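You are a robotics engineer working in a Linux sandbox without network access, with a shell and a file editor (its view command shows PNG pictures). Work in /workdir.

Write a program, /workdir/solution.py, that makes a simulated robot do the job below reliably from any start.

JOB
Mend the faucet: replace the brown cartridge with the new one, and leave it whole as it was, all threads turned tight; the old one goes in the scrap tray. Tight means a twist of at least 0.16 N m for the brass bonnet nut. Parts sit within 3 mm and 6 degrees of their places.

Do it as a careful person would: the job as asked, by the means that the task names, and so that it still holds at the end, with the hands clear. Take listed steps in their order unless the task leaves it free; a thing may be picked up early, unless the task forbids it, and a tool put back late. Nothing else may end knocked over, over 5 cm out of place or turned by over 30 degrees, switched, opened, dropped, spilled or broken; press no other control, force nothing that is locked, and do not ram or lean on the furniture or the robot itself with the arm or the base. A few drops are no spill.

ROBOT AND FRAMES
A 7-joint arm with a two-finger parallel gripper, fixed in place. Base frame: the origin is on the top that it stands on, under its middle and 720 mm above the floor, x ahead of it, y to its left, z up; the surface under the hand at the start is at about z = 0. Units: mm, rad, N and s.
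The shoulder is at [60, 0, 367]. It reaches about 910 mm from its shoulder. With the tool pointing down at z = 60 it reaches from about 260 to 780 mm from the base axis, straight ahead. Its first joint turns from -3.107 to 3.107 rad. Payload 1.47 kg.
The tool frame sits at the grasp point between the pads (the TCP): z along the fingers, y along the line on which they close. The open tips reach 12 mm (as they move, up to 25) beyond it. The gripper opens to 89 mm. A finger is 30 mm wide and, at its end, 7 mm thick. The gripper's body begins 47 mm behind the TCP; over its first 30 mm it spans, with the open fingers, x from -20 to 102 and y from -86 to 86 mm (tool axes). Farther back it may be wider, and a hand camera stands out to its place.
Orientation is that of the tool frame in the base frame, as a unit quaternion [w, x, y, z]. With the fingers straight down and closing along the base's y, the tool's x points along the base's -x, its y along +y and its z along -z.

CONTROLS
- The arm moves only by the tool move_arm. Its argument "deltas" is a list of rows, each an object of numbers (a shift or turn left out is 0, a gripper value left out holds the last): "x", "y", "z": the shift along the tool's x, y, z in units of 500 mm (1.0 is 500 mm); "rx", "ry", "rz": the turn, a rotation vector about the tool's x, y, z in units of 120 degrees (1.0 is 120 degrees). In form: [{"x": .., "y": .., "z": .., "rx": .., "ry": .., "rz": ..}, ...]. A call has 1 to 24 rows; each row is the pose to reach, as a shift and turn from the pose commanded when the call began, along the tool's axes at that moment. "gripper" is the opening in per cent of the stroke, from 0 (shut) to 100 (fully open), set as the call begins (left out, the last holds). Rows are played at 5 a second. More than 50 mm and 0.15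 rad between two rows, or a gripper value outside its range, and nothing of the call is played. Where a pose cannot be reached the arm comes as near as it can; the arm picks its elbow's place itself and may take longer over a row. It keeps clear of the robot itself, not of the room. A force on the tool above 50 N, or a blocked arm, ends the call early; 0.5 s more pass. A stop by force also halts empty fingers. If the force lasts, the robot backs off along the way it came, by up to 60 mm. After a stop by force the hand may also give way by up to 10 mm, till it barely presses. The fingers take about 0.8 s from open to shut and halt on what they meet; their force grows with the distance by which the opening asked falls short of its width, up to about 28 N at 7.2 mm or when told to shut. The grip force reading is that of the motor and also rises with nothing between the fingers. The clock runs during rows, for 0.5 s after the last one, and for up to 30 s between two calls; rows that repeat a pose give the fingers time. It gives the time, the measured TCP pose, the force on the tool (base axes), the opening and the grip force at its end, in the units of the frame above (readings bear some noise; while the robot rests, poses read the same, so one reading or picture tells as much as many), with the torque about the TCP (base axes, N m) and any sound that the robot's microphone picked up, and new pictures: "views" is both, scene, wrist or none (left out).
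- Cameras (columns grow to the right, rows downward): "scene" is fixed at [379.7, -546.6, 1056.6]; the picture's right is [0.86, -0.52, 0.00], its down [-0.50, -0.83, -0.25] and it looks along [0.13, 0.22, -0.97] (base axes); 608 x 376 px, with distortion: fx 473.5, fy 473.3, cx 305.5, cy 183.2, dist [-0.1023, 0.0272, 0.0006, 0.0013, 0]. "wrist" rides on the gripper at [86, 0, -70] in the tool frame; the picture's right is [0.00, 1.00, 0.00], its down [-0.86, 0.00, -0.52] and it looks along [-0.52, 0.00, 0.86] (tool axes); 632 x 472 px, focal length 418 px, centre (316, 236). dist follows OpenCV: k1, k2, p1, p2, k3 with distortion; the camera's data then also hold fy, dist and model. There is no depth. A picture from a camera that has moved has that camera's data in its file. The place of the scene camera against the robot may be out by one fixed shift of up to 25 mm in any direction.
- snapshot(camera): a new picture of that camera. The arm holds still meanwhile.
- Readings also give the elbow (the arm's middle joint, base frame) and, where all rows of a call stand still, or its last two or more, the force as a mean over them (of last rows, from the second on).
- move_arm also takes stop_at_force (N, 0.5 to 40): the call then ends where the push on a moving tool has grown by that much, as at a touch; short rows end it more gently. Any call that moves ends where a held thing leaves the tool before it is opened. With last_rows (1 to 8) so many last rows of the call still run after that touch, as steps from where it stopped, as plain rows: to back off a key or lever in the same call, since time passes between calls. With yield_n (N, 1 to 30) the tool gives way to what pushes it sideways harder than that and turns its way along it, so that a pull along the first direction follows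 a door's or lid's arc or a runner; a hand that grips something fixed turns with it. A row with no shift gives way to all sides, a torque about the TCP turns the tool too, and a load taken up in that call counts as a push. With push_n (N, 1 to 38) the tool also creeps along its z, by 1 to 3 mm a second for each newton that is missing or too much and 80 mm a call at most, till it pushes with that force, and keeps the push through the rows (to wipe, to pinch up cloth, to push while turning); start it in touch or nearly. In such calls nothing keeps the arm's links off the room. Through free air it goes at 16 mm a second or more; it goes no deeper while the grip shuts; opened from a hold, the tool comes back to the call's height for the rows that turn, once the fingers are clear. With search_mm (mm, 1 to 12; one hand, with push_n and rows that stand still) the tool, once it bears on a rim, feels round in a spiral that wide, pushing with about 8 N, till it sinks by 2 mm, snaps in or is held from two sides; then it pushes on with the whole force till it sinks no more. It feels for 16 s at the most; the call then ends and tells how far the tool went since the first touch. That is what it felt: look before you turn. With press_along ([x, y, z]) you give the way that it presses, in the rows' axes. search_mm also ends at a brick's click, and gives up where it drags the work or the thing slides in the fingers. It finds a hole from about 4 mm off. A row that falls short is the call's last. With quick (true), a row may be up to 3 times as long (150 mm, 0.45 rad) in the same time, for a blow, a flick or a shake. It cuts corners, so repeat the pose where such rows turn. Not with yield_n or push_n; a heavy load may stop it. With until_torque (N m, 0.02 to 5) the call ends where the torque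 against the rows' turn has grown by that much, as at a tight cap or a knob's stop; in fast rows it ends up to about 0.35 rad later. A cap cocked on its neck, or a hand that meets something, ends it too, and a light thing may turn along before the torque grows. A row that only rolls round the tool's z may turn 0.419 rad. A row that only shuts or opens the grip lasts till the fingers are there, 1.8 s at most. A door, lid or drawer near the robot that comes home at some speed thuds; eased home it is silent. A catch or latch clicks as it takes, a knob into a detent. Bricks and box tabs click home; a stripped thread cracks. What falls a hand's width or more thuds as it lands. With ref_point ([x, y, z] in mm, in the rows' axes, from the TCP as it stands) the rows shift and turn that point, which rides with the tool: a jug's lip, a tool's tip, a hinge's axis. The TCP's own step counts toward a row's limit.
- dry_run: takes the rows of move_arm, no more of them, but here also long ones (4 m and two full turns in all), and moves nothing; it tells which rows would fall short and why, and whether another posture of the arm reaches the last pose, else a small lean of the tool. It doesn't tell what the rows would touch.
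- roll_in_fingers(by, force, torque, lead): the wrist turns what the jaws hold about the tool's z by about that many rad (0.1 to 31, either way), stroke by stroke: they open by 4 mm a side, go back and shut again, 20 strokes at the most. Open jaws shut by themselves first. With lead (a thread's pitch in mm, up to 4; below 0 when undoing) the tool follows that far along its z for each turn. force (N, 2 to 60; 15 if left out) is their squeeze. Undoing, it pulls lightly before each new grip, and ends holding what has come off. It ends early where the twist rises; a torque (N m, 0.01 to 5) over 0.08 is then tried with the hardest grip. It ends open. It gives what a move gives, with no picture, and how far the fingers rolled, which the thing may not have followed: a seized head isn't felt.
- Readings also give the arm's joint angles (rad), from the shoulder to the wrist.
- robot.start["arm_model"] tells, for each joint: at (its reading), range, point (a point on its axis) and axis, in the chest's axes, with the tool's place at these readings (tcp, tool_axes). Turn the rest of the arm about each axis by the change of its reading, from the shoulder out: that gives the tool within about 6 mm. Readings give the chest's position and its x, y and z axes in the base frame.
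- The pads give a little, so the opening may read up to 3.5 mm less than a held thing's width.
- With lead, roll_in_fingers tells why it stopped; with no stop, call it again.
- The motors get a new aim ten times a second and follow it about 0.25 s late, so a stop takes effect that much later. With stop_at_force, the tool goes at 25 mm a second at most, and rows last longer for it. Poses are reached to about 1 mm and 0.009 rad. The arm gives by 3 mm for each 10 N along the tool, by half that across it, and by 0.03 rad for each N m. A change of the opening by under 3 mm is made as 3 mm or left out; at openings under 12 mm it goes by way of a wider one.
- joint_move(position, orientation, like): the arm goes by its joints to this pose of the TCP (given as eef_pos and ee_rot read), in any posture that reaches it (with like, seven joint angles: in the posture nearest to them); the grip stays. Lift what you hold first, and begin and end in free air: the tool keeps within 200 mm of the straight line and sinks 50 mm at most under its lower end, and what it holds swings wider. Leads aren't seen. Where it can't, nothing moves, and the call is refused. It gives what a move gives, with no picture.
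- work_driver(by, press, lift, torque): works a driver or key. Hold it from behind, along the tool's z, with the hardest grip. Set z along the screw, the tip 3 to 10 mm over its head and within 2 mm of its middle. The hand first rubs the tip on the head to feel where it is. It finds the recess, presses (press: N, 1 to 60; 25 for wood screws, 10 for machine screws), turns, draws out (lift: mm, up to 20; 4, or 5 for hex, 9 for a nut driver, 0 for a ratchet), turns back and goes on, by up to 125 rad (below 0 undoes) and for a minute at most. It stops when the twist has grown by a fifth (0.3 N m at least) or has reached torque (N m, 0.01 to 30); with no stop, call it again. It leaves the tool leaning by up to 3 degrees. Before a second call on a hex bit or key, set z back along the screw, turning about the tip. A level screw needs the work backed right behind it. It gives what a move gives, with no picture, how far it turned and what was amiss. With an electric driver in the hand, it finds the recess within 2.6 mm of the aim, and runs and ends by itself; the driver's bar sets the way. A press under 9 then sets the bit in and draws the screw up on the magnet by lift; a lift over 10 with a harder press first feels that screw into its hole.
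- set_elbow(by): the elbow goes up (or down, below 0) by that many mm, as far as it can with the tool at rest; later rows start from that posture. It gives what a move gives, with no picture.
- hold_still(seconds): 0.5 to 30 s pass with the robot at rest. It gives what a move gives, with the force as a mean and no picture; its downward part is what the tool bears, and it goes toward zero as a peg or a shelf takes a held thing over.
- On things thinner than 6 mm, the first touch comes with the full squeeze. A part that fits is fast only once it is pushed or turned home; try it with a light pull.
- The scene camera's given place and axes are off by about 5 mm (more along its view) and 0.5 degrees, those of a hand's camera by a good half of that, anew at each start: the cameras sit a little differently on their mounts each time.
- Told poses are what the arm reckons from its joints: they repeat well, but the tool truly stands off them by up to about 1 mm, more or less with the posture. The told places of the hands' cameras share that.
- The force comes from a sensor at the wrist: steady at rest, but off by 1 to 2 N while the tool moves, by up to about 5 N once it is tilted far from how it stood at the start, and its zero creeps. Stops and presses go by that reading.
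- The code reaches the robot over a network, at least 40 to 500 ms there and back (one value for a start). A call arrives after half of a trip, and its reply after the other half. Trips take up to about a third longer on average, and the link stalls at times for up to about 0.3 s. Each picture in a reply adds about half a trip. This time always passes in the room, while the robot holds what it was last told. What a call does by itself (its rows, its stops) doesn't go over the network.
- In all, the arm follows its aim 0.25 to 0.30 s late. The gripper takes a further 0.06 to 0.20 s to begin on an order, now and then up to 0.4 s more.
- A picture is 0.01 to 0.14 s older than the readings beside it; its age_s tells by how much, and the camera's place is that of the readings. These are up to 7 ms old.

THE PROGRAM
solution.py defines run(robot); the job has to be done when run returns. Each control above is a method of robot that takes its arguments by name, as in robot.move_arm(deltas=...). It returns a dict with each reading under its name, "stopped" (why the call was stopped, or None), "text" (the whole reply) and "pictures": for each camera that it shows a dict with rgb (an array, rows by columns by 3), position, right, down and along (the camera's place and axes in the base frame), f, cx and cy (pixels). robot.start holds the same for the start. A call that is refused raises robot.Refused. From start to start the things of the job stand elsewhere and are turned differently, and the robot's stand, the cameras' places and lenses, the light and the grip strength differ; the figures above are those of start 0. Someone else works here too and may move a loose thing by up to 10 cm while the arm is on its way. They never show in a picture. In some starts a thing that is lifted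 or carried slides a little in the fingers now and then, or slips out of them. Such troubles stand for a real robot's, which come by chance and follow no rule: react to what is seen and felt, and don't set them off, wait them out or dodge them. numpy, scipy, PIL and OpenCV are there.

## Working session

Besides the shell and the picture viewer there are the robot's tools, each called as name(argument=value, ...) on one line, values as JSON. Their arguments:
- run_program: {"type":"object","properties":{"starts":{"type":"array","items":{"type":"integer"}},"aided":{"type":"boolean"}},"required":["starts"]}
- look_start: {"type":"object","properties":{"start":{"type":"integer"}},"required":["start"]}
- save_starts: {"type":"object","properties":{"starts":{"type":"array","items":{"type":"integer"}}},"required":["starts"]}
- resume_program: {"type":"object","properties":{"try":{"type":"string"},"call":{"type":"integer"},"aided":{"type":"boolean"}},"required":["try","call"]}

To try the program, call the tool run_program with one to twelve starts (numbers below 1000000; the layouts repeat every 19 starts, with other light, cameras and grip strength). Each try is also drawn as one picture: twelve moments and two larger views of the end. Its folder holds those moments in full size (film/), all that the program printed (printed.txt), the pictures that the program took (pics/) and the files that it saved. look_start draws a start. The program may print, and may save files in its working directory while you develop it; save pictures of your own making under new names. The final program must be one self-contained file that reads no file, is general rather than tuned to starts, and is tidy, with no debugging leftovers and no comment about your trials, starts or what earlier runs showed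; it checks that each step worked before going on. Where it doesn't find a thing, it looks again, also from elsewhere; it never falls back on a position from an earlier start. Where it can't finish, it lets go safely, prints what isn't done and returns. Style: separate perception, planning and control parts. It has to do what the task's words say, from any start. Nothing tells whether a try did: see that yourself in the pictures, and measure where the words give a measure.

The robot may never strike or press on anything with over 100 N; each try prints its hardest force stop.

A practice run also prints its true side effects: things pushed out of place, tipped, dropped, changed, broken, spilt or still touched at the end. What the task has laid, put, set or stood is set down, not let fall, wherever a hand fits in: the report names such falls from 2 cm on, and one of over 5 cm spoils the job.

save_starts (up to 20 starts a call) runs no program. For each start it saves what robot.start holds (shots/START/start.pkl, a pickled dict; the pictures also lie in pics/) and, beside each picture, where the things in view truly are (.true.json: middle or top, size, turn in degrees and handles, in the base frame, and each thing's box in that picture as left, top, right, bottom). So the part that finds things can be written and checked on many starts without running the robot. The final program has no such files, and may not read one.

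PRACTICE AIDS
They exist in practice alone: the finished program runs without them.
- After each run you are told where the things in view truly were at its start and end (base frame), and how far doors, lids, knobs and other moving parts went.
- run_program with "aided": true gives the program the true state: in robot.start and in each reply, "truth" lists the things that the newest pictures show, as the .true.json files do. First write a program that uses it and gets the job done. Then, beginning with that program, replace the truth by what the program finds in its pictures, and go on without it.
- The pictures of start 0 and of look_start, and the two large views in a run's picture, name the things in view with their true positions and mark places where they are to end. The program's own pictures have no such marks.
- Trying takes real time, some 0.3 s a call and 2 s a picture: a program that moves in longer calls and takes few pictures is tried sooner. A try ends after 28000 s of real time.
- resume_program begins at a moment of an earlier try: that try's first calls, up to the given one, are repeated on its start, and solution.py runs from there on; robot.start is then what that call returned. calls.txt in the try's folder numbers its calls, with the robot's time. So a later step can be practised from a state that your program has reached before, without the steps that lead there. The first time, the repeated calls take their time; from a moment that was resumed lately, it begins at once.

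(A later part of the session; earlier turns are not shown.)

```bash
cd /workdir/dev; wc -l p*.py; cat p3_plan.py p4_arm.py
```

```text
    94 p0_head.py
   216 p1_parts.py
   140 p2a_view.py
   197 p2b_bench.py
   122 p2c_fit.py
   142 p2d_parts.py
   398 p3_plan.py
   169 p4_arm.py
   282 p5_job.py
   351 p6_job.py
  2111 total


# ======================================================================================
# Planning: poses of the hand
# ======================================================================================

CLEAR_Z = 105.0         # above every loose thing, wherever it may stand
HOVER_Z = 236.0         # the TCP's height for looking at the faucet
OVERVIEW = 430.0        # the camera's distance for a wide look
BACK_LEAN = -0.6        # from this lean, the hand can tip a fallen part up by a quarter turn
STEEP_LEAN = 0.85       # beyond this, the hand must point to a side, or the wrist flips over


def hand_points(opening):
    """Points on the outside of the hand, in the tool frame."""
    tip, half = tip_reach(opening), opening / 2
    points = [[x, side * (half + out), z] for side in (-1, 1) for x in (-15, 0, 15)
              for out, z in ((0, tip), (7, tip), (0, tip - 18), (11, tip - 18), (22, tip - 35), (32, -35), (40, -50))]
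    points += [[x, y, -50] for x in (-22, 0, 22) for y in (-40, -20, 0, 20, 40)]
    points += [[x, y, z] for x in (45, 65, 85, 105) for y in (-45, -22, 0, 22, 45) for z in (-47, -85)]
    points += [[118, y, z] for y in (-45, 0, 45) for z in (-75, -120)]
    points += [[50 * math.cos(a), 62 * math.sin(a), z] for z in (-85, -130, -180, -240, -300) for a in np.arange(12) * math.pi / 6]
    return np.array(points, float)


def wrist_place(place, axes):
    """Where the wrist is at this pose of the TCP, counted from the shoulder."""
    finger = axes[:, 2]
    knee = place - HAND_LENGTH * finger
    outward = at(toward(bearing(knee)), 0)
    return knee - 76.0 * unit(outward - finger * (outward @ finger)) - SHOULDER


def stretch(place, axes):
    return np.linalg.norm(wrist_place(place, axes))


def wrist_bend(place, axes):
    """About how far the wrist is bent at a reachable pose; below 0 it flips over."""
    wrist, span = wrist_place(place, axes), stretch(place, axes)
    pitch = math.asin(wrist[2] / span) - math.acos((FOREARM ** 2 + span ** 2 - UPPER_ARM ** 2) / (2 * FOREARM * span)) - FOREARM_KINK
    outward, aside, upward = axes[:, 2] @ spin(heading_of(wrist) * UP)
    return outward * math.sin(pitch) - upward * math.cos(pitch) + 0.5 * abs(aside)


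def tool_pose(model, joints):
    """The tool's pose at some joint angles, by the arm's model, in the chest's frame."""
    pose = Pose(np.array(model["tcp"], float), np.transpose(model["tool_axes"]))
    for point, axis, change in list(zip(model["point"], model["axis"], joints - model["at"]))[::-1]:
        turn = spin(change * np.array(axis))
        pose = pose.moved(turn, point - turn @ point)
    return pose


def cramped(place, axes):
    """Whether the wrist would come too near the robot's own body."""
    return radius(place - HAND_LENGTH * axes[:, 2]) < 215.0


def slant(axes):
    """The fingers' angle from straight down."""
    return math.acos(min(-axes[2, 2], 1.0))


def steep(axes):
    return slant(axes) > STEEP_LEAN


def twist(place, axes):
    """How far the hand is turned from its most natural heading."""
    return abs(wrap(heading_and_lean(axes)[0] - bearing(place)))


def reachable(place, axes):
    return stretch(place, axes) < FULL_STRETCH and not cramped(place, axes) and twist(place, axes) < ROLL_LIMIT


def drawn_in(place, axes):
    """The pose, brought toward the robot as far as its reach demands."""
    while stretch(place, axes) > FULL_STRETCH + 2.0 and radius(place) > 400.0:
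        place = place - at(2.0 * toward(bearing(place)), 0.0)
    return place, axes


def headings(xy, step, span):
    """Headings of the hand at a place, the most natural first."""
    count = int(span / step + 1e-6)
    return [bearing(xy) + step * i for i in sorted(range(-count, count + 1), key=abs)]


def viewpoint(xy):
    """TCP and axes for a wide look at a place on the mat, or None if there is no such pose."""
    for lean in (TOP_DOWN_LEAN, 0.3, 0.75, 0.0, 0.95):
        for heading in headings(xy, 0.5, 1.5):
            axes = hand_axes(heading, lean)
            place = at(xy, MAT_Z) - axes @ (CAMERA_PLACE + OVERVIEW * CAMERA_SIGHT)
            if reachable(place, axes):
                return at(place, max(place[2], 320.0)), axes
    return None


@dataclass
class Grip:
    place: np.ndarray
    axes: np.ndarray
    width: float
    square: bool = False    # as fitting the part needs it
    clear: bool = False     # whether the hand has room for it


def grip_on(tip, axes, width, square=False):
    return Grip(tip - tip_reach(width) * axes[:, 2], axes, width, square)


def square_grip(part, pose, heading):
    """Straight from above on a standing part."""
    return grip_on(pose.point(part.tip_height), hand_axes(heading), part.grip_width, True)


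def loose_grip(part, pose, axes):
    """A grip with the hand at any slant, which will do for moving a part."""
    middle = pose.point(part.height / 2)
    if abs(axes[:, 1] @ pose.up) > 0.7:
        return grip_on(middle + 7.0 * UP, axes, part.height)
    floor = middle[2] - (part.width if pose.quarters == 1 else part.height) / 2
    corner = math.copysign(FINGER_HALF, axes[2, 0]) * axes[:, 0]        # from a tip's lower corner to its middle
    if part in (RING, WASHER):
        return grip_on(at(middle, floor + 1.0) + corner, axes, part.width)
    if part is LEVER and pose.quarters == 2:
        return grip_on(pose.point(10.5), axes, part.width)
    tip = pose.point(min(23.7, 0.62 * part.height)) + 10.0 * axes[:, 2]
    sunk = floor + 1.5 + corner[2] + (part.opening / 2 + 7.0) * abs(axes[2, 1]) - tip[2]
    return grip_on(tip + max(sunk, 0.0) * axes[:, 2] / axes[2, 2], axes, part.width)


def arm_grips(pose):
    """Grips on the lever's arm."""
    for out, turn, lean in itertools.product((38.0, 60.0), (0.0, math.pi), (0.0, 0.35, -0.35)):
        floor = pose.point(LEVER.height / 2)[2] - (LEVER.width if pose.quarters == 1 else LEVER.height) / 2
        tip = at(pose.place([out, 0.0, 18.5]), floor + 1.5 + FINGER_HALF * abs(math.sin(lean)))
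        yield grip_on(tip, hand_axes(heading_of(pose.front) + turn, lean), 5.0 if pose.quarters == 1 else 15.4)


def righting_grips(part, pose):
    """The grips from which a fallen part can be tipped up by a quarter turn."""
    along, lean = lengthwise(part, pose), BACK_LEAN
    if part is LEVER:
        choice, lean = [along - math.pi / 2, along + math.pi / 2], -0.3 if pose.quarters == 2 else 0.0
    else:
        choice = headings(pose.foot, 0.2, 2.2) if along is None else [along]
    return [loose_grip(part, pose, hand_axes(heading, lean)) for heading in choice]


def moving_grips(part, pose):
    """All other grips, for a part that is hemmed in or far away."""
    along = lengthwise(part, pose)
    choice = headings(pose.foot, 0.2, 2.4) if along is None else [along, along + math.pi]
    banks = (0.0, 0.3, -0.3) if pose.quarters == 1 else (0.0,)
    slants = [hand_axes(*angles) for angles in itertools.product(choice, (0.0, 0.3, 0.5, 0.65, 0.8, -0.3, BACK_LEAN), banks)]
    if pose.quarters == 1 and part.height < part.opening:
        slants = [hand_axes(along + math.pi / 2), hand_axes(along - math.pi / 2)] + slants * (part is not LEVER)
    return [loose_grip(part, pose, axes) for axes in slants] + list(arm_grips(pose) if part is LEVER else ())


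def upright_lean(held):
    """The hand's lean at which a part, lying at `held` in the tool frame, is upright."""
    return math.atan2(held.up[0], -held.up[2])


def righting_turn(part, held):
    """The turn of the hand, from pointing down, at which a held part comes to rest as upright as can be."""
    if abs(held.up[1]) > 0.7:       # held by its ends: the lever, banked, tips onto its foot when it is let go
        return spin([-math.copysign(1.0, held.up[1]) * (part is LEVER), 0, 0])
    leans = (wrap(upright_lean(held) + k * math.pi / 2) for k in (0, -1, 1, 2))
    return spin([0, next(min(lean, 1.05) for lean in leans if -0.65 < lean < 1.36), 0])


def setting_down(part, held, xy, floor, axes):
    """The place of the TCP at which a held part just touches a level surface, with its middle over `xy`."""
    pose = held.moved(axes, np.zeros(3))
    lowest = min(pose.foot[2], pose.point(part.height)[2]) - part.width / 2 * math.sin(pose.tilt)
    return at(xy[:2] - pose.point(part.height / 2)[:2], floor - lowest)


def sweep(start, end, step, turn_step, wrist_roll=0.0):
    """Poses along a straight line, with the wrist rolling the way round that its last joint allows."""
    (p0, axes0), (p1, axes1) = start, end
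    (h0, lean0), (h1, lean1) = heading_and_lean(axes0), heading_and_lean(axes1)
    turn = wrap(h1 - h0)
    if abs(turn) > 0.05:
        wound = wrap(h0 - bearing(p0) + wrist_roll) - wrist_roll
        turn = wrap(bearing(p1) - bearing(p0)) + wrap(h1 - bearing(p1)) - wound
    askew0, askew1 = (Rotation.from_matrix(hand_axes(*heading_and_lean(axes)).T @ axes).as_rotvec() for axes in (axes0, axes1))
    angle = math.hypot(turn, lean1 - lean0) + np.linalg.norm(askew1 - askew0)
    count = max(1, math.ceil(max(np.linalg.norm(p1 - p0) / step, angle / turn_step)))
    return [(p0 + (p1 - p0) * t, hand_axes(h0 + turn * t, lean0 + (lean1 - lean0) * t) @ spin(askew0 + (askew1 - askew0) * t))
            for t in np.linspace(0, 1, count + 1)]


def legs(start, goals, step, turn_step, wrist_roll):
    """The poses on the way to each of several goals in turn."""
    for goal in goals:
        if np.linalg.norm(goal[0] - start[0]) > 0.3 or not np.allclose(goal[1], start[1], atol=0.006):
            yield sweep(start, goal, step, turn_step, wrist_roll)[1:]
            if abs(wrap(heading_and_lean(goal[1])[0] - heading_and_lean(start[1])[0])) > 0.05:
                wrist_roll = 0.0
            start = goal


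def route(start, end, wrist_roll):
    """Goals that lead from one pose to another: straight, or with the hand upright where a lean would hinder the arm."""
    way = sweep(start, end, 20.0, 0.2, wrist_roll)
    if len(way) < 4 or not any(cramped(place, axes) or steep(axes) for place, axes in way):
        return [end]
    return [(place, hand_axes(heading_and_lean(axes)[0])) for place, axes in (start, end)] + [end]


def next_peck(misses):
    """Where to try for a hole next, from the (aimed, reached) offsets at which the part stood on a rim."""
    cells = level_grid(4.0, 0.25)[:, :2]
    belief = (1 + ((cells / [1.3, 0.9]) ** 2).sum(axis=1)) ** -2.0
    for miss in misses:
        for offset, doubt in zip(miss, (0.3, 0.85)):
            belief *= 1 - doubt * np.exp(-(np.linalg.norm(cells - offset, axis=1) / 0.65) ** 4)
    chance = np.exp(-0.5 * (np.linalg.norm(cells[:, None] - cells, axis=2) / 0.5) ** 2) @ belief
    return cells[chance.argmax()]


# ======================================================================================
# Planning: what stands where
# ======================================================================================

def footprint(part, pose):
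    top = max(pose.foot[2], pose.point(part.height)[2]) + part.width / 2 * math.sin(pose.tilt)
    blocks = [bar(pose.foot, pose.point(part.height), part.width / 2, top)]
    if part is LEVER:
        blocks.append(bar(pose.foot, pose.foot + pose.front * (LEVER_LENGTH - 8), 11.0, top))
    return blocks


class Bench:
    """The known places of all things, and the poses of the hand that keep clear of them."""

    def __init__(self, mat, plate, tray):
        self.mat = mat                  # its heading points away from the instruction card
        self.plate = plate              # its heading points along the spout
        self.tray = tray
        self.stack = [OLD, WASHER, NUT, RING, DOME, LEVER]
        self.loose = {}                 # part: the pose in which it rests
        self.doubted = []               # places where a close look did not show the part expected
        self.bumps = []                 # blocks for things that were felt and not seen
        self.axis_on_plate = np.zeros(2)
        self.stem_on_plate = standing((0, 0), 0.0)
        self.facing = 0.0               # the hand's heading at the faucet, against the spout's

    @property
    def axis(self):
        return self.plate.place(self.axis_on_plate)

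    @property
    def work_heading(self):
        return self.plate.heading + self.facing

    def choose_facing(self):
        self.facing = 0.0 if abs(wrap(self.plate.heading - bearing(self.axis))) < 1.8 else math.pi

    def seat(self, part):
        return standing(self.axis, part.seat_z, self.plate.heading)

    def stem_at(self, z):
        stem = self.stem_on_plate.moved(self.plate.pose.axes, self.plate.pose.foot)
        return stem.point((z - stem.foot[2]) / stem.up[2])[:2]

    def floor(self, xy):
        """The height of the surface at a place."""
        for slab, z in ((self.plate, PLATE_TOP_Z), (self.tray, TRAY_FLOOR_Z), (self.mat, MAT_Z)):
            if slab.outside(xy) < 0:
                return z
        return 0.0

    def astride(self, part, pose):
        """Whether a part lies across the edge of a surface."""
        return len({self.floor(point) for point in np.vstack(pose.place(part.boxes))[::6]}) > 1

    def faucet(self):
        blocks = [post(self.axis, 28.0, COLLAR_Z), bar(self.axis, self.axis + 108.0 * toward(self.plate.heading), 13.0, 92.0)]
        return blocks + [block for part in self.stack for block in footprint(part, self.seat(part))]

    def strewn(self, but=None):
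        return [block for part, pose in self.loose.items() if part is not but for block in footprint(part, pose)]

    def obstacles(self, but=None):
        """Blocks around all things but one part; if that lies in the tray, the tray counts by its walls alone."""
        tray = [self.tray]
        if self.in_tray(but):
            corners = self.tray.corners(3.0)
            tray = [bar(a, b, 8.0, TRAY_RIM_Z) for a, b in zip(corners, np.roll(corners, 1, axis=0))]
        return [self.plate] + tray + self.faucet() + self.strewn(but) + self.bumps

    def in_tray(self, part):
        return part in self.loose and self.tray.outside(self.loose[part].point(0.32 * part.height)) < -10.0

    def may_show(self, part, point, eye):
        """Whether a place is on the table, free for a part, and not hidden by the faucet."""
        sight = point + np.arange(0.0, 200.0, 5.0)[:, None] * unit(eye - point)
        return (self.mat.outside(point) < 110.0 and self.surround_gap(at(point, 0.0)) > -25.0
                and all(block.gap(sight).min() > 0 for block in self.faucet())
                and all(block.outside(point) > 0 for block in self.strewn(part))
                and sum(apart(point, place) < 12.0 for place in self.doubted) < 2)

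    def surround_gap(self, points):
        """Distance to the leaning card behind the mat and to whatever stands beyond its far end."""
        local = self.mat.local(points)
        behind = -local[..., 0] - MAT_HALF[0] - 12.0
        card = np.maximum(points[..., 2] * 0.454 - behind * 0.891, points[..., 2] - 268.0)
        far = -np.sign(self.mat.local(SHOULDER)[1]) * local[..., 1] - MAT_HALF[1]
        rim = np.maximum(5.0 - far, points[..., 2] - 62.0)
        heap = np.maximum(35.0 - far, points[..., 2] - 120.0)
        return np.minimum(card, np.minimum(rim, heap))

    def gap(self, points, blocks):
        return float(min(self.surround_gap(points).min(), *(block.gap(points).min() for block in blocks)))

    def clear_height(self, poses, points):
        """The lowest TCP height at which points of the tool frame are above everything, at all these poses."""
        swept = np.vstack([points @ axes.T + at(place, 0) for place, axes in poses])
        blocks, height = self.obstacles(), CLEAR_Z - swept[:, 2].min()
        while height < 420.0 and self.gap(swept + height * UP, blocks) < 12.0:
            height += 5.0
        return height

    def useful_grips(self, part, pose):
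        """The grips that bring a loose part nearer to being fitted."""
        if pose.quarters:
            return righting_grips(part, pose) if part is not OLD else []
        choice = [heading_of(pose.front) + self.facing] if part is LEVER else headings(pose.foot, 0.2, 2.2)
        return [square_grip(part, pose, heading) for heading in choice]

    def choose_grip(self, part, pose):
        """The best grip on a loose part by its use and by the room that the hand has, or None if it is out of reach."""
        blocks, hand, options = self.obstacles(part), hand_points(part.opening), []
        as_before = [square_grip(part, pose, heading_of(pose.front))] if part in (DOME, RING, WASHER) and not pose.quarters else []
        for grips, worth in ((as_before, 62.0), (self.useful_grips(part, pose), 50.0), (moving_grips(part, pose), 0.0)):
            for grip in grips:
                if reachable(grip.place, grip.axes):
                    room = min(self.gap(hand @ grip.axes.T + grip.place, blocks), 20.0)
                    merit = room + 3.0 * min(room - 3.0, 0) - 2.0 * twist(grip.place, grip.axes) - 20.0 * slant(grip.axes)
                    options.append((merit + worth * (room > 3.0), replace(grip, clear=room > 3.0)))
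        return max(options, key=lambda option: option[0])[1] if options else None

    def choose_spot(self, part, held, near):
        """TCP and axes for setting a held part down on a free place of the mat, as upright as can be; or None."""
        turn, blocks = righting_turn(part, held), self.obstacles(part)
        spots = self.mat.place(grid([1, 0, 0], [0, 1, 0], (105, 345), 15.0)[:, :2])
        free = np.min([block.outside(spots) for block in blocks], axis=0) - part.width / 2
        near_table_edge = np.maximum(self.mat.local(spots)[:, 0] - 30.0, 0)
        cost = np.linalg.norm(spots - near[:2], axis=1) + 8.0 * np.maximum(55.0 - free, 0) + 0.8 * near_table_edge
        hand = hand_points(part.opening)
        best = (math.inf, None)
        for i in np.argsort(cost):
            if cost[i] > best[0]:
                break
            if free[i] < 15.0 or not 275.0 < radius(spots[i]) < 660.0:
                continue
            for heading in headings(spots[i], 0.4, 2.0):
                axes = hand_axes(heading) @ turn
                if steep(axes) and abs(wrap(heading_of(axes[:, 2]) - bearing(spots[i]))) < 1.1:
                    continue
                place = setting_down(part, held, spots[i], MAT_Z, axes)
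                pose = held.moved(axes, place)
                next_grips = self.useful_grips(part, pose) or [Grip(place, axes, 0.0)]
                again = min(next_grips, key=lambda grip: twist(grip.place, grip.axes))
                if (reachable(place, axes) and reachable(again.place, again.axes)
                        and self.mat.outside(pose.place(part.boxes)).max() < -10.0):
                    points = np.vstack([hand @ axes.T + place, hand @ again.axes.T + again.place, *pose.place(part.boxes)])
                    room = self.gap(points, blocks)
                    bend = min(wrist_bend(place, axes), wrist_bend(again.place, again.axes))
                    total = cost[i] + 25.0 * max(28.0 - room, 0) + 10.0 * twist(place, axes) + 800.0 * max(0.22 - bend, 0)
                    if room > 5.0 and total < best[0]:
                        best = (total, (place, axes))
        return best[1]

    def choose_tray_spot(self, held):
        """TCP and axes for setting the old cartridge down in the tray, or None if that is out of reach."""
        level = (upright_lean(held) + 0.6) % (math.pi / 2) - 0.6
        lying = abs(level - upright_lean(held)) > 1.0
        blocks, hand, options = self.faucet() + self.strewn(OLD), hand_points(OLD.opening), []
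        for more, inward in ((0.0, 0.0), (0.0, 15.0), (0.15, 15.0), (0.3, 10.0), (0.45, 0.0), (0.6, 0.0)):
            xy = self.tray.middle - inward * toward(bearing(self.tray.middle))
            along = [self.tray.heading + end + turn for end in (0.0, math.pi) for turn in (0.0, -0.4, 0.4, -0.8, 0.8)]
            for heading in along if lying else headings(xy, 0.4, 1.6):
                axes = hand_axes(heading, level + more)
                place = setting_down(OLD, held, xy, TRAY_FLOOR_Z, axes)
                inside = -self.tray.outside(held.moved(axes, place).place(OLD.boxes)).max()
                if reachable(place, axes) and inside > 4.0:
                    room = min(self.gap(hand @ axes.T + place, blocks), 20.0) + min(inside, 14.0)
                    options.append((room - 2.0 * twist(place, axes) - 40.0 * more - 0.1 * inward, place, axes))
        return max(options, key=lambda option: option[0])[1:] if options else None


# ======================================================================================
# Control: the arm
# ======================================================================================

class Mishap(Exception):
    """A step has failed; a fresh look and another try may mend that."""


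def need(thing, complaint):
    if thing is None or (isinstance(thing, (bool, np.bool_)) and not thing):
        raise Mishap(complaint)
    return thing


class Arm:
    """Moves in base-frame poses, and keeps track of the pose that was commanded."""

    def __init__(self, robot):
        self.robot = robot
        self.mounting = np.zeros(6)                 # the wrist camera's true pose against the told one
        self.bias, self.looks = np.zeros(3), 0      # the TCP's reading against the place that the camera's data give
        self.idle_force = np.zeros(3)
        self.fell_short = False
        self.read(robot.start)
        self.resync()

    def read(self, reply):
        self.place = np.array(reply["eef_pos"], float) - self.bias
        w, x, y, z = reply["ee_rot"]
        self.axes = Rotation.from_quat([x, y, z, w]).as_matrix()
        self.opening = float(reply["width"])
        upright = self.axes[2, 2] < -0.98           # only then does the last joint tell how far the hand is wound
        self.joints = np.array(reply["joint angles"], float)
        self.wrist_roll = self.joints[6] if upright else 0.0
        self.tangled = abs(self.joints[2]) > UPPER_ARM_LIMIT or self.joints[5] < -0.2 and self.axes[2, 2] < -0.8
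        self.elbow = np.array(reply["elbow"], float)
        self.force = np.array(reply.get("mean force", reply["contact_force"]), float) - self.idle_force
        self.stopped = reply.get("stopped") or ""
        self.heard = str(reply.get("heard") or "")

    def resync(self):
        """Take the measured pose for the commanded one, which is not known after some calls."""
        self.aim, self.aim_axes, self.readings = self.place.copy(), self.axes.copy(), 0

    def learn(self):
        """Use a reading taken in free air: for the force's zero, and for the estimate of the commanded pose."""
        self.idle_force, self.force = self.idle_force + self.force, np.zeros(3)
        self.readings += 1
        gain = max(1.0 / self.readings, 0.25)
        self.aim = self.aim + gain * (self.place - self.aim)
        self.aim_axes = spin(gain * Rotation.from_matrix(self.axes @ self.aim_axes.T).as_rotvec()) @ self.aim_axes

    def look(self):
        picture = self.robot.snapshot(camera="wrist")["pictures"]["wrist"]
        told = View(picture)
        axes = told.axes @ CAMERA_AXES.T
        place = told.place - axes @ CAMERA_PLACE
        self.looks += 1
        drift = (self.place - place) / min(self.looks, 12)
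        self.bias, self.place, self.aim = self.bias + drift, self.place - drift, self.aim - drift
        return View(picture, (place, axes, self.opening), self.mounting)

    def row(self, place, axes):
        shift = self.aim_axes.T @ (place - self.aim) / 500.0
        turn = Rotation.from_matrix(self.aim_axes.T @ axes).as_rotvec() / math.radians(120)
        return dict(zip(("x", "y", "z", "rx", "ry", "rz"), map(float, [*shift, *turn])))

    def play(self, poses, opening=None, **options):
        """Run through poses; True if a touch that was asked for ended them early."""
        if opening is not None:
            options["gripper"] = float(np.clip(100.0 * opening / FULL_OPENING, 0, 100))
        for first in range(0, len(poses), 24):
            batch = poses[first:first + 24]
            reply = self.robot.move_arm(deltas=[self.row(*pose) for pose in batch], **options)
            self.read(reply)
            options.pop("gripper", None)
            if "as much as was asked" in self.stopped:
                way = unit(batch[-1][0] - self.aim)
                self.aim = self.aim + way * ((self.place - self.aim) @ way)
                return True
            self.aim, self.aim_axes = batch[-1]
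            if self.stopped or "out of reach" in reply["text"] and np.linalg.norm(self.place - self.aim) > 3.0:
                self.resync()
                self.fell_short = not self.stopped
                raise Mishap(self.stopped or "the arm fell short")
        return False

    def move(self, *goals, opening=None):
        """Go through free air, pausing at each goal."""
        start = (self.aim, self.aim_axes)
        poses = [pose for leg in legs(start, goals, 45.0, 0.14, self.wrist_roll) for pose in leg + leg[-1:]]
        if opening is not None and abs(opening - self.opening) > 1.5:
            poses += (poses or [start])[-1:] * (3 - len(poses))
        if poses:
            self.play(poses, opening)
            self.learn()

    def raise_elbow(self):
        """Bring the elbow back up if it has swung out to a side, where it could touch things."""
        wrist = self.place - HAND_LENGTH * self.axes[:, 2]
        if abs((self.elbow - SHOULDER)[:2] @ toward(bearing(wrist) + math.pi / 2)) > 75.0:
            self.read(self.robot.set_elbow(by=300.0))

    def untangle(self):
        """Go up and take an easy posture by stages, if the arm could not follow, is wound up or has its wrist flipped over."""
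        if not self.fell_short and not self.tangled:
            return
        with suppress(Mishap):
            self.lift(EASY_Z)
        self.fell_short = False
        if self.place[2] < EASY_Z - 140.0:
            return
        easy = np.array([bearing(self.place), *EASY_POSTURE])
        for joints in np.linspace(self.joints, easy, 2 + int(np.abs(easy - self.joints).max() / 0.35))[1:]:
            pose = tool_pose(self.robot.start["arm_model"], joints)
            x, y, z, w = Rotation.from_matrix(pose.axes).as_quat().tolist()
            with suppress(self.robot.Refused):
                self.read(self.robot.joint_move(position=(pose.foot + SHOULDER[2] * UP).tolist(), orientation=[w, x, y, z],
                                                like=joints.tolist()))
                self.resync()

    def unwind(self):
        """Roll the wrist back if it is at the end of its range."""
        if abs(self.wrist_roll) > ROLL_LIMIT + 0.15:
            self.play([(self.aim, self.aim_axes @ spin([0, 0, -math.copysign(0.4, self.wrist_roll)]))] * 2)

    def shift(self, by, step=45.0, rest=0, **options):
        """Move in a straight line, with the hand's axes just as they are."""
        by = np.asarray(by, float)
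        count = max(1, math.ceil(np.linalg.norm(by) / step))
        poses = [(self.aim + by * (i + 1) / count, self.aim_axes) for i in range(count)]
        return self.play(poses + poses[-1:] * rest, **options)

    def wait(self, seconds, **options):
        self.shift([0, 0, 0], rest=round(5 * seconds), **options)

    def jaws(self, opening):
        self.wait(0.4 * (opening > 0), opening=opening)

    def lift(self, z):
        """Go up to a height, and inward as far as the reach demands."""
        if z > self.aim[2]:
            self.shift(drawn_in(at(self.aim, z), self.aim_axes)[0] - self.aim, step=22.0, rest=1)

    def sink(self, z, step, force=3.0):
        """Go down to a height unless something pushes back first; True at a touch."""
        return self.aim[2] > z and self.shift((z - self.aim[2]) * UP, step=step, stop_at_force=force)

    def strain(self, step, limit):
        """Push down or pull up in short steps, giving way to side loads, up to a force; yields how far each step got."""
        for _ in range(30):
            before = self.place[2]
            if abs(self.force[2]) > limit:
                return
            self.shift(at(SIDE_GIVE * self.force[:2], step), rest=2)
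            yield abs(self.place[2] - before)

    def relax(self):
        """End a push or a pull where the hand now is."""
        self.shift(self.place - self.aim, step=3.0, rest=1)

    def roll(self, **options):
        """Turn what is in the jaws; gives the angle."""
        reply = self.robot.roll_in_fingers(**options)
        self.read(reply)
        self.resync()
        return abs(float(reply.get("fingers rolled", 0.0)))
```

```bash
cd /workdir/dev; cat p5_job.py p6_job.py
```

```text
# ======================================================================================
# Control: looking, carrying and setting down
# ======================================================================================

class Handler:
    """Finds things, takes them and puts them down, and keeps the bench's record true."""

    def __init__(self, robot):
        self.robot = robot
        self.arm = Arm(robot)
        self.bench = None
        self.part = None                # what is in the hand,
        self.held = None                # its pose in the tool frame
        self.gripped = 0.0              # and the opening on it
        self.last_seen = {}
        self.strayed = set()            # parts that were lost once, and may have turned over
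        self.misses = 0                 # searches in a row that found nothing

    @property
    def load(self):
        """Boxes around the held part, in the tool frame."""
        return self.held.place(self.part.boxes) if self.part else []

    @property
    def carried(self):
        return self.held.moved(self.arm.axes, self.arm.place)

    def check_hold(self):
        if self.part and self.arm.opening < self.gripped - 3.0:
            raise Mishap("it slipped out of the fingers")

    def go(self, *goals, opening=None):
        self.arm.move(*goals, opening=opening)
        self.check_hold()

    def cross(self, place, axes, opening=None):
        """Go to a pose, or to the lowest clear height above it, and arrive in a sound posture."""
        arm = self.arm
        for _ in range(2):
            arm.untangle()
            arm.raise_elbow()
            self.go(*self.way_over(place, axes, max(arm.opening, opening or 0.0)), opening=opening)
            arm.raise_elbow()
            if not arm.tangled:
                return

    def way_over(self, place, axes, opening):
        """Goals that lead over everything toward a pose."""
        arm = self.arm
        start = (arm.aim, arm.aim_axes)
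        way = route(start, (place, axes), arm.wrist_roll)
        end, height = place[2], max(place[2], arm.aim[2])
        if self.bench:
            points = np.vstack([hand_points(opening), *self.load])
            passed = [start, *itertools.chain(*legs(start, way, 20.0, 0.2, arm.wrist_roll))]
            end = max(end, self.bench.clear_height([(place, axes)], points))
            height = max(end, self.bench.clear_height(passed, points))
        goals = [(at(arm.aim, max(height, arm.aim[2])), arm.aim_axes)]
        goals += [(at(xy, height), turned) for xy, turned in way] + [(at(place, end), axes)]
        return [drawn_in(*goal) for goal in goals]

    def rise(self):
        """Go straight up until hand and load are clear of everything."""
        arm = self.arm
        arm.unwind()
        arm.lift(self.bench.clear_height([(arm.aim, arm.aim_axes)], np.vstack([hand_points(arm.opening), *self.load])))
        self.check_hold()

    def overviews(self, places):
        """Wide looks at those of the places that the camera can get over."""
        for pose in filter(None, map(viewpoint, places)):
            self.cross(*pose)
            yield self.arm.look().past(self.load)

    def around(self, xy, distance):
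        return [xy[:2] + distance * toward(self.bench.mat.heading + turn) for turn in np.array([1, 3, 5, 7]) * math.pi / 4]

    def find_faucet(self):
        """Look for the faucet again after it has been moved."""
        bench, views = self.bench, []
        for view in self.overviews([bench.axis] + self.around(bench.axis, 120.0)):
            views.append(view)
            plate = find_plate(views, bench.mat)
            if plate and any(match(PLATE, refine(PLATE, plate.pose, [seen], [4, 4, 0, 0, 0, 0.04]), seen) > 0.4 for seen in views):
                plate.heading += math.pi * (abs(wrap(plate.heading - bench.plate.heading)) > math.pi / 2)
                bench.plate = plate.at_pose(refine(PLATE, plate.pose, views, [4, 4, 0, 0, 0, 0.04]))
                return
        raise Mishap("the faucet is not to be seen")

    def find_tray(self):
        bench, views = self.bench, []
        for view in self.overviews([bench.tray.middle] + self.around(bench.tray.middle, 120.0)):
            views.append(view)
            tray = find_tray(views, bench.tray.middle, 200.0)
            if tray:
                bench.tray = tray
                return view
        raise Mishap("the tray is not to be seen")

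    def visit(self, opening=None):
        """Hover over the faucet and bring its place up to date; gives the picture."""
        bench = self.bench
        for _ in range(4):
            self.cross(at(bench.axis, HOVER_Z), hand_axes(bench.work_heading), opening)
            view = self.arm.look()
            plate = follow_plate(view.past(self.load), bench.plate)
            if plate is None:
                self.find_faucet()
                continue
            moved = apart(plate.middle, bench.plate.middle)
            if self.part is None or moved > 1.5:
                bench.plate = plate
            if moved < 4.0:
                return view
        raise Mishap("the faucet's place stays unclear")

    def locate(self, part):
        """Find a part that is not where it should be: on the faucet, or anywhere on the table."""
        bench, views = self.bench, []
        self.strayed.add(part)
        near = self.last_seen.get(part, bench.mat.middle)
        stations = [bench.mat.place([x, y]) for x in (50.0, -50.0) for y in (-280.0, -95.0, 95.0, 280.0)] + [bench.tray.middle]
        places = [near] + self.around(near, 110.0) + sorted(stations, key=lambda station: apart(station, near))
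        aside = 45.0 * min(self.misses, 1) * toward(2.4 * self.misses)
        for view in self.overviews([place[:2] + aside for place in places]):
            views.append(view)
            pose = search(part, view, bench)
            if pose or len(views) == 1 and find_on_axis(part, bench.seat(part), self.visit(), 45.0, 4.0)[1] > 0.45:
                break
        else:
            pose = next(filter(None, (search(part, view, bench, FAINT_MATCH) for view in views)), None)
            if pose is None:
                bench.doubted, self.misses = [], self.misses + 1
                need(not self.uncover(part) and apart(near, bench.axis) < 60.0, "it is not to be seen")
        self.misses = 0
        if pose:
            bench.loose[part] = pose
        else:
            bench.stack.append(part)

    def uncover(self, part):
        """Move the lever to another place if a missing part may lie under its arm; tells whether that was done."""
        bench = self.bench
        if part not in (WASHER, RING) or self.misses != 1 or self.part or LEVER not in bench.loose:
            return False
        covered = footprint(LEVER, bench.loose[LEVER])
        self.pick(LEVER)
        bench.bumps = covered
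        self.park()
        bench.bumps = []
        return True

    def keep_track(self):
        """Find all parts whose place is not known."""
        for part in PARTS:
            if part is not self.part and part not in self.bench.stack and part not in self.bench.loose:
                self.locate(part)

    def follow(self, view):
        """Note if the held part has slid or swung in the fingers; gives the slide."""
        place, axes, _ = view.hand
        before = self.held.moved(axes, place)
        after, _ = follow_in_hand(self.part, before, view)
        slide = before.foot[2] - after.foot[2]
        if abs(slide) > 2.2 or before.up @ after.up < math.cos(0.05):
            self.held = after.within(axes, place)
            return slide
        return 0.0

    def close_on(self, part, pose, grip):
        """Come down around a part and grip it."""
        arm = self.arm
        self.go((at(grip.place, arm.aim[2]), grip.axes))
        self.last_seen[part] = pose.foot
        if arm.sink(grip.place[2], 4.8, force=5.0):
            if grip.square or arm.place[2] > grip.place[2] + 7.0:
                tips = [arm.place + arm.axes @ [0.0, side * (arm.opening / 2 + 4.0), tip_reach(arm.opening)] for side in (-1, 1)]
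                self.bench.bumps += [post(tip, 6.0, tip[2]) for tip in tips]
                raise Mishap("the fingers met something on their way down")
            arm.shift(1.5 * UP)
        arm.jaws(0.0)
        self.forget(part)
        if not -2.5 < arm.opening - grip.width < 2.0:
            self.bench.doubted.append(pose.point(part.height / 2))
            raise Mishap(f"the jaws shut to {arm.opening:.0f} mm, not on it")
        if part is not LEVER and pose.quarters == 0:
            pose = standing(pose.foot, pose.foot[2], heading_and_lean(arm.axes)[0])
        self.part, self.held, self.gripped = part, pose.within(arm.axes, arm.place), arm.opening
        if grip.square:
            self.held.foot[1] -= self.held.point(part.height / 2)[1]
        self.bench.doubted, self.bench.bumps = [], []
        view = arm.look()
        place, axes, _ = view.hand
        centred, score = centre_in_hand(part, self.held.moved(axes, place), view)
        if score > 0.4:
            self.held = centred.within(axes, place)

    def forget(self, part):
        self.bench.loose.pop(part, None)
        if part in self.bench.stack:
            self.bench.stack.remove(part)

    def release(self):
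        part, self.part = self.part, None
        self.last_seen[part] = self.carried.foot
        banked = abs(self.arm.axes[2, 1]) > 0.5
        self.arm.jaws(self.gripped + 6.0 if banked else part.opening)

    def pick(self, part):
        """Take a loose part from where it rests; tells whether that grip will do for fitting it."""
        bench = self.bench
        for _ in range(4):
            guess = bench.loose[part]
            planned = need(bench.choose_grip(part, guess), "it is out of reach")
            self.last_seen[part] = guess.foot
            self.cross(planned.place, planned.axes, part.opening)
            pose = self.look_at(part, guess)
            if np.linalg.norm(pose.foot - guess.foot) < 5.0:
                break
        else:
            raise Mishap("its place stays unclear")
        turn = spin(((lengthwise(part, pose) or 0.0) - (lengthwise(part, guess) or 0.0)) * UP)
        self.close_on(part, pose, replace(planned, place=pose.foot + turn @ (planned.place - guess.foot), axes=turn @ planned.axes))
        self.rise()
        return planned.square

    def look_at(self, part, guess):
        """Take a close look at a loose part, and note how it rests."""
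        bench, view = self.bench, self.arm.look().past(FAUCET_BOXES, self.bench.plate.pose)
        self.forget(part)
        pose = find_resting(part, guess, view, part in self.strayed)
        if pose is None:
            self.strayed.add(part)
            pose = search(part, view, bench) or find_propped(part, guess, view) or search(part, view, bench, FAINT_MATCH)
        if pose is None:
            bench.doubted.append(guess.point(part.height / 2))
            raise Mishap("it is not where it was")
        bench.loose[part] = pose
        return pose

    def set_down(self, place, axes, floor):
        """Lower the held part by touch, let go, and see how it rests."""
        arm, part, bench = self.arm, self.part, self.bench
        self.go((at(place, arm.aim[2]), axes))
        touched = arm.sink(place[2] + 8.0, 4.8) or arm.sink(place[2] - 8.0, 2.5)
        self.check_hold()
        pose, height = self.carried, arm.place[2] - place[2]
        if height > 12.0 + 12.0 * min(len(bench.bumps), 2):
            bench.bumps.append(post(pose.foot, 25.0, floor + height))
            raise Mishap("something is in its way")
        need(touched, "it found nothing to stand on")
        self.release()
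        bench.loose[part] = at_rest(part, pose.axes, pose.point(part.height / 2), floor + np.clip(0.6 * height, -0.8, 0.8))
        if steep(axes):
            arm.shift(-30.0 * axes[:, 2], step=8.0)
        self.rise()
        if not steep(axes):
            self.look_at(part, bench.loose[part])

    def park(self):
        """Put the held part on a free place of the mat."""
        place, axes = need(self.bench.choose_spot(self.part, self.held, self.arm.place), "there is no free place for it")
        self.cross(place, axes)
        if not steep(axes):
            self.follow(self.arm.look())
            place, axes = need(self.bench.choose_spot(self.part, self.held, self.carried.point(self.part.height / 2)),
                               "there is no free place for it")
            self.cross(place, axes)
        self.set_down(place, axes, MAT_Z)

    def recover(self, part):
        """After a mishap: get clear, and settle where the part is."""
        arm = self.arm
        arm.wait(1.0)
        if self.part and arm.opening < self.gripped - 3.0:
            self.last_seen[self.part], self.part = self.carried.foot, None
        if self.part is None:
            arm.jaws(max(part.opening, min(arm.opening + 12.0, FULL_OPENING)))
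            self.rise()
            self.keep_track()


# ======================================================================================
# Control: the job
# ======================================================================================

THREAD_LEAD = 1.5
TIGHTENING_TORQUE = 0.25
DOME_PRESS_OPENING = 18.0
STEM_OPENING = 24.0
SEATED_WITHIN = {NEW: 14.0, WASHER: 6.0, NUT: 6.5, RING: 6.0, DOME: 4.5, LEVER: 4.0}    # before it is pressed or turned


class Repair(Handler):
    """The steps of the job. Each one checks its result and raises Mishap if that is wrong."""

    scrapped = False        # whether the hand has dealt with the old cartridge in the tray

    def survey(self):
        """Find the mat, the faucet, the tray and the new cartridge."""
        mat = find_mat([View(self.robot.snapshot(camera="scene")["pictures"]["scene"])])
        if mat is None:
            mat = find_mat(list(self.overviews([SHOULDER[:2] + 520.0 * toward(turn) for turn in np.arange(-1.8, 1.81, 0.6)])))
        need(mat, "the mat is not to be seen")
        views, plate, tray = [], None, None
        for across in (0.0, 70.0, -70.0):
            stations = [mat.place([across, along]) for along in (-260.0, 0.0, 260.0)]
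            views += self.overviews(sorted(stations, key=lambda station: -radius(station)))
            mat = find_mat(views, mat.middle, 90.0, 4.0) or mat
            plate, tray = find_plate(views, mat), find_tray(views, mat.middle, 450.0)
            if plate and tray:
                break
        self.bench = Bench(mat, need(plate, "the faucet is not to be seen"), need(tray, "the tray is not to be seen"))
        self.last_seen[NEW] = max((mat.place([0.0, along]) for along in (-300.0, 300.0)), key=radius)
        for view in views:
            pose = search(NEW, view, self.bench)
            if pose:
                self.bench.loose[NEW] = pose
                break

    def calibrate(self):
        """Learn how the wrist camera truly sits, by looking at the faucet from several sides."""
        bench, arm = self.bench, self.arm
        sightings, error = [], math.inf
        poses = [viewpoint(bench.axis)] + [(at(bench.axis, z), hand_axes(bearing(bench.axis) + turn)) for turn, z in
                                           ((0.0, 300.0), (-1.6, 240.0), (0.0, 236.0), (1.6, 240.0), (0.8, 265.0), (-0.8, 265.0))]
        for pose in filter(None, poses):
            self.cross(*pose)
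            sighting = sight_marks(arm.look(), bench.plate)
            if sighting:
                sightings.append(sighting)
                arm.mounting, bench.plate, error = calibrate(sightings, bench.plate)
                if error > 2.5 or len(sightings) >= 5:
                    break
        if len(sightings) < 3 or error > 2.5:
            arm.mounting = np.zeros(6)
            self.find_faucet()
            raise Mishap("the views of the faucet disagree")
        bench.choose_facing()

    def take_off(self, part):
        """Grip the uppermost part on the faucet, free it and lift it clear."""
        bench = self.bench
        view = self.visit(part.opening)
        seat = bench.seat(part)
        pose, score = find_on_axis(part, seat, view, 0.0, 3.0)
        if part in self.last_seen:
            lodged, better = find_on_axis(part, seat, view, 45.0, 4.0)
            if better > score + 0.1 and lodged.foot[2] > seat.foot[2] + 3.0:
                pose, score = lodged, better
        elif part is NUT and score > 0.55 and apart(pose.foot, bench.plate.middle) < 1.5:
            bench.axis_on_plate = bench.plate.local(pose.foot)
        if score < 0.3 or part is DOME and pose.foot[2] < seat.foot[2] + 3.0:
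            pose = seat
        self.close_on(part, pose, square_grip(part, standing(pose.foot, pose.foot[2]), bench.work_heading))
        if part is NUT:
            self.unscrew()
        self.draw_out()

    def unscrew(self):
        arm, bench = self.arm, self.bench
        self.part = None
        bench.stack.append(NUT)
        harder = {}
        for _ in range(5):
            arm.roll(by=-30.0, force=30.0, lead=-THREAD_LEAD, **harder)
            off, harder = "come off" in arm.stopped, {"torque": 0.6} if arm.stopped else {}
            if off or self.follows_pull():
                foot = arm.place[2] - tip_reach(NUT.grip_width) - NUT.tip_height
                pose = standing(arm.place, foot, heading_and_lean(arm.axes)[0])
                self.part, self.held, self.gripped = NUT, pose.within(arm.axes, arm.place), arm.opening
                self.forget(NUT)
                return
        raise Mishap("it does not come off its thread")

    def follows_pull(self):
        """Grip the nut and pull lightly; tells whether it came along, and else lets go of it."""
        arm = self.arm
        arm.unwind()
        arm.jaws(0.0)
        need(arm.opening > NUT.grip_width - 3.0, "it is not between the fingers")
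        start = arm.aim.copy()
        if sum(itertools.islice(arm.strain(1.5, 6.0), 6)) > 7.0:
            return True
        arm.shift(start - arm.aim, step=3.0)
        arm.jaws(NUT.opening)
        return False

    def draw_out(self):
        """Pull the held part up in short steps until nothing holds it, then lift it off the faucet."""
        arm, part = self.arm, self.part
        start, gone = arm.aim.copy(), 0.0
        for gained in arm.strain(1.8, 38.0):
            gone += gained
            self.check_hold()
            if gone > 2.0 and abs(arm.force[2]) < 3.5 or gone > 24.0:
                break
        if abs(arm.force[2]) >= 3.5:
            arm.shift(start - arm.aim, step=3.0)
            self.release()
            self.bench.stack.append(part)
            raise Mishap("it does not come loose")
        self.rise()
        if abs(self.follow(arm.look())) > 0.0:
            self.rise()

    def lay_aside(self, part):
        """Get a part off the faucet, or out of the hand, and onto the mat."""
        if part in self.bench.stack:
            self.take_off(part)
        elif self.part:
            self.withdraw()
        if self.part:
            self.park()

    def withdraw(self):
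        if apart(self.carried.foot, self.bench.axis) < 15.0 and self.carried.foot[2] < STEM_Z:
            self.draw_out()
        else:
            self.rise()

    def scrap(self, part):
        """Set the old cartridge down in the tray. If it has fallen in, that is done anew where the hand has room."""
        bench = self.bench
        self.keep_track()
        if bench.in_tray(part):
            grip = bench.choose_grip(part, bench.loose[part])
            if self.scrapped or grip is None or not grip.clear:
                return
            self.scrapped = True
        if part in bench.stack:
            self.take_off(part)
        elif self.part:
            self.withdraw()
        else:
            self.pick(part)
        for _ in range(3):
            self.cross(*need(bench.choose_tray_spot(self.held), "the tray is out of reach"))
            view = self.arm.look()
            self.follow(view)
            place, axes = need(bench.choose_tray_spot(self.held), "the tray is out of reach")
            if shows_tray(view.past(self.load), bench.tray):
                self.set_down(place, axes, TRAY_FLOOR_Z)
                self.scrapped = need(bench.in_tray(part), "it is not in the tray")
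                return
            self.find_tray()
        raise Mishap("the tray's place stays unclear")

    def take_up(self, part):
        """Get a part into the hand upright, setting it down and gripping it anew as often as that needs."""
        self.keep_track()
        for _ in range(5):
            self.lay_aside(part)
            if self.pick(part):
                return
        raise Mishap("it cannot be gripped squarely")

    def install(self, part):
        """Put a part on the faucet and make it fast."""
        self.take_up(part)
        self.fit(part)
        if part is NEW:
            self.press_cartridge()
        if part is NUT:
            self.tighten()
        else:
            self.release()
            self.bench.stack.append(part)
        self.rise()
        if part is DOME:
            self.press_dome()
        self.inspect(part)
        if part is NEW:
            self.straighten_stem()

    def fit(self, part):
        """Bring the held part over the faucet and lower it onto its seat."""
        bench = self.bench
        slide = self.follow(self.visit())
        need(part is not NEW or abs(slide) < 2.2, "it has slid in the fingers")
        axes = hand_axes(bench.work_heading, upright_lean(self.held))
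        if part is LEVER:
            axes = spin(wrap(bench.plate.heading - heading_of(axes @ self.held.front)) * UP) @ axes
        stem = bench.stem_at(STEM_Z if part is LEVER else NECK_Z)
        target = bench.axis if part in (NEW, NUT, DOME) else stem
        above = at(stem if part is NUT else target, (COLLAR_Z if part is NEW else STEM_Z) + 7.0) - axes @ self.held.foot
        self.go((at(above, max(above[2], self.arm.aim[2])), axes), (above, axes))
        if part is NUT:
            self.thread(stem, part.seat_z + 10.3, part.seat_z + 9.0)
        need(self.thread(target, part.seat_z + SEATED_WITHIN[part], part.seat_z - 5.0), "it finds no seat")

    def thread(self, target, level, bottom):
        """Lower the held part over a place till its foot is under `level`; where it stands on a rim, try beside.

        Tells whether it then bears on something.
        """
        arm = self.arm
        offset = arm.aim_axes @ self.held.foot
        centre, aside, lift, misses, rim = target - offset[:2], np.zeros(2), 0.0, [], math.inf
        for _ in range(22):
            way = at(centre + aside - arm.aim[:2], 0.0)
            if lift or np.linalg.norm(way) > 0.4:
                arm.play([(arm.aim + lift * UP + share * way, arm.aim_axes) for share in (0.0, 0.5, 1.0)])
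            touched = arm.sink(bottom - offset[2], 2.0, 7.0 if self.part is NEW else 3.0)
            self.check_hold()
            foot = arm.place[2] + offset[2]
            if foot < level:
                return touched
            if foot < rim - 3.0:
                misses, rim = [], foot
            misses.append((aside, arm.place[:2] - centre))
            aside, lift = next_peck(misses), 2.0
        raise Mishap("it does not go on")

    def press_cartridge(self):
        """Push it home with the finger tips on its shoulder."""
        arm = self.arm
        home = NEW.seat_z + CARTRIDGE.tubes[0][3] + tip_reach(NEW.grip_width)
        for gained in arm.strain(-1.6, 37.0):
            if arm.place[2] < home + 2.0 and gained < 0.4 and arm.force[2] > 18.0:
                break
        depth = arm.place[2]
        arm.relax()
        self.check_hold()
        need(depth < home + 2.5, "it does not go home")

    def straighten_stem(self):
        """Nudge the cartridge upright if it leans in its socket, since the lever goes where its stem is."""
        arm, bench = self.arm, self.bench
        for _ in range(2):
            lean = bench.stem_at(STEM_Z) - bench.axis
            if np.linalg.norm(lean) < 0.6:
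                return
            self.go((at(bench.axis + lean, STEM_Z + 40.0), hand_axes(bench.work_heading)), opening=STEM_OPENING)
            if not arm.sink(STEM_Z - 15.0 + tip_reach(STEM_OPENING), 4.8):
                arm.jaws(0.0)
                arm.shift(at(-min(np.linalg.norm(lean) + 1.0, 3.0) * unit(lean), 0.0), rest=3, stop_at_force=6.0)
                arm.jaws(STEM_OPENING)
            self.rise()
            self.inspect(NEW)

    def tighten(self):
        arm, turned = self.arm, 0.0
        self.part, self.last_seen[NUT] = None, self.carried.foot
        self.bench.stack.append(NUT)
        for _ in range(4):
            turned += arm.roll(by=31.0, force=30.0, lead=THREAD_LEAD, torque=TIGHTENING_TORQUE)
            if arm.stopped:
                break
        need("torque asked" in arm.stopped, "it does not draw tight")
        need(turned > 10.0, "it binds before it is down")

    def press_dome(self):
        """Click the dome home with the finger tips on its top, on either side of the stem."""
        arm = self.arm
        home = DOME.seat_z + DOME.height + tip_reach(DOME_PRESS_OPENING)
        self.visit(DOME_PRESS_OPENING)
        arm.sink(home + 8.0, 4.8) or arm.sink(home - 3.0, 2.0)
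        need(abs(arm.place[2] - home) < 4.0, "it is not down on its seat")
        touch = arm.aim.copy()
        clicked = any(arm.heard for _ in arm.strain(-2.0, 34.0))
        depth = arm.place[2]
        arm.shift(touch - arm.aim, step=3.0)
        self.rise()
        need(clicked or depth < home, "it does not click home")

    def inspect(self, part):
        """See that a part is on its seat, and how the stem stands for the next one."""
        bench = self.bench
        view = self.visit(NUT.opening)
        pose, score = find_on_axis(part, bench.seat(part), view, 0.0, 4.0)
        if score < 0.2:
            self.forget(part)
            raise Mishap("it is not seen on its seat")
        if part is LEVER:
            need(abs(wrap(heading_of(pose.front) - bench.plate.heading)) < math.radians(2.0), "it does not point along the spout")
            return
        covered = COLLAR_Z + 2.0 if part is NEW else part.seat_z + part.height
        stem = find_stem(bench.seat(NEW), view, covered) or bench.seat(NEW)
        bench.stem_on_plate = stem.within(bench.plate.pose.axes, bench.plate.pose.foot)

    def check_tray(self, part):
        """See that the old cartridge is still in the tray, and put it back if not."""
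        if self.bench.in_tray(part):
            self.last_seen[part] = self.bench.loose[part].foot
            self.find_tray()
            self.forget(part)
        self.scrap(part)

    def attempt(self, step, part=None):
        """Do a step, with several tries."""
        for count in range(12):
            try:
                if count and part:
                    self.recover(part)
                return step(part) if part else step()
            except Mishap as mishap:
                print(f"{part.name if part else step.__name__}: {mishap}")
        raise Mishap("no try worked")

    def leave(self):
        """End with empty, open fingers well above everything."""
        arm, part = self.arm, self.part
        if part:
            with suppress(Mishap, self.robot.Refused):
                self.recover(part)
                self.lay_aside(part)
        with suppress(Mishap, self.robot.Refused):
            if self.part:
                arm.sink(MAT_Z, 4.0)
        with suppress(Mishap, self.robot.Refused):
            arm.jaws(min(arm.opening + 12.0, FULL_OPENING))
            arm.lift(340.0)


def run(robot):
    repair = Repair(robot)
    steps = [("find the things", repair.survey, None), ("measure the faucet's place", repair.calibrate, None),
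             ("find the new cartridge", repair.keep_track, None)]
    steps += [(f"take the {part.name} off", repair.lay_aside, part) for part in (LEVER, DOME, RING, NUT, WASHER)]
    steps += [("put the old cartridge in the tray", repair.scrap, OLD)]
    steps += [(f"fit the {part.name}", repair.install, part) for part in (NEW, WASHER, NUT, RING, DOME, LEVER)]
    steps += [("see that the old cartridge is still in the tray", repair.check_tray, OLD)]
    try:
        while steps:
            repair.attempt(*steps[0][1:])
            steps.pop(0)
        print("The faucet is mended.")
    except (Mishap, robot.Refused) as trouble:
        print(f"Stopped ({trouble}). Not done: " + "; ".join(name for name, _, _ in steps) + ".")
    repair.leave()
```

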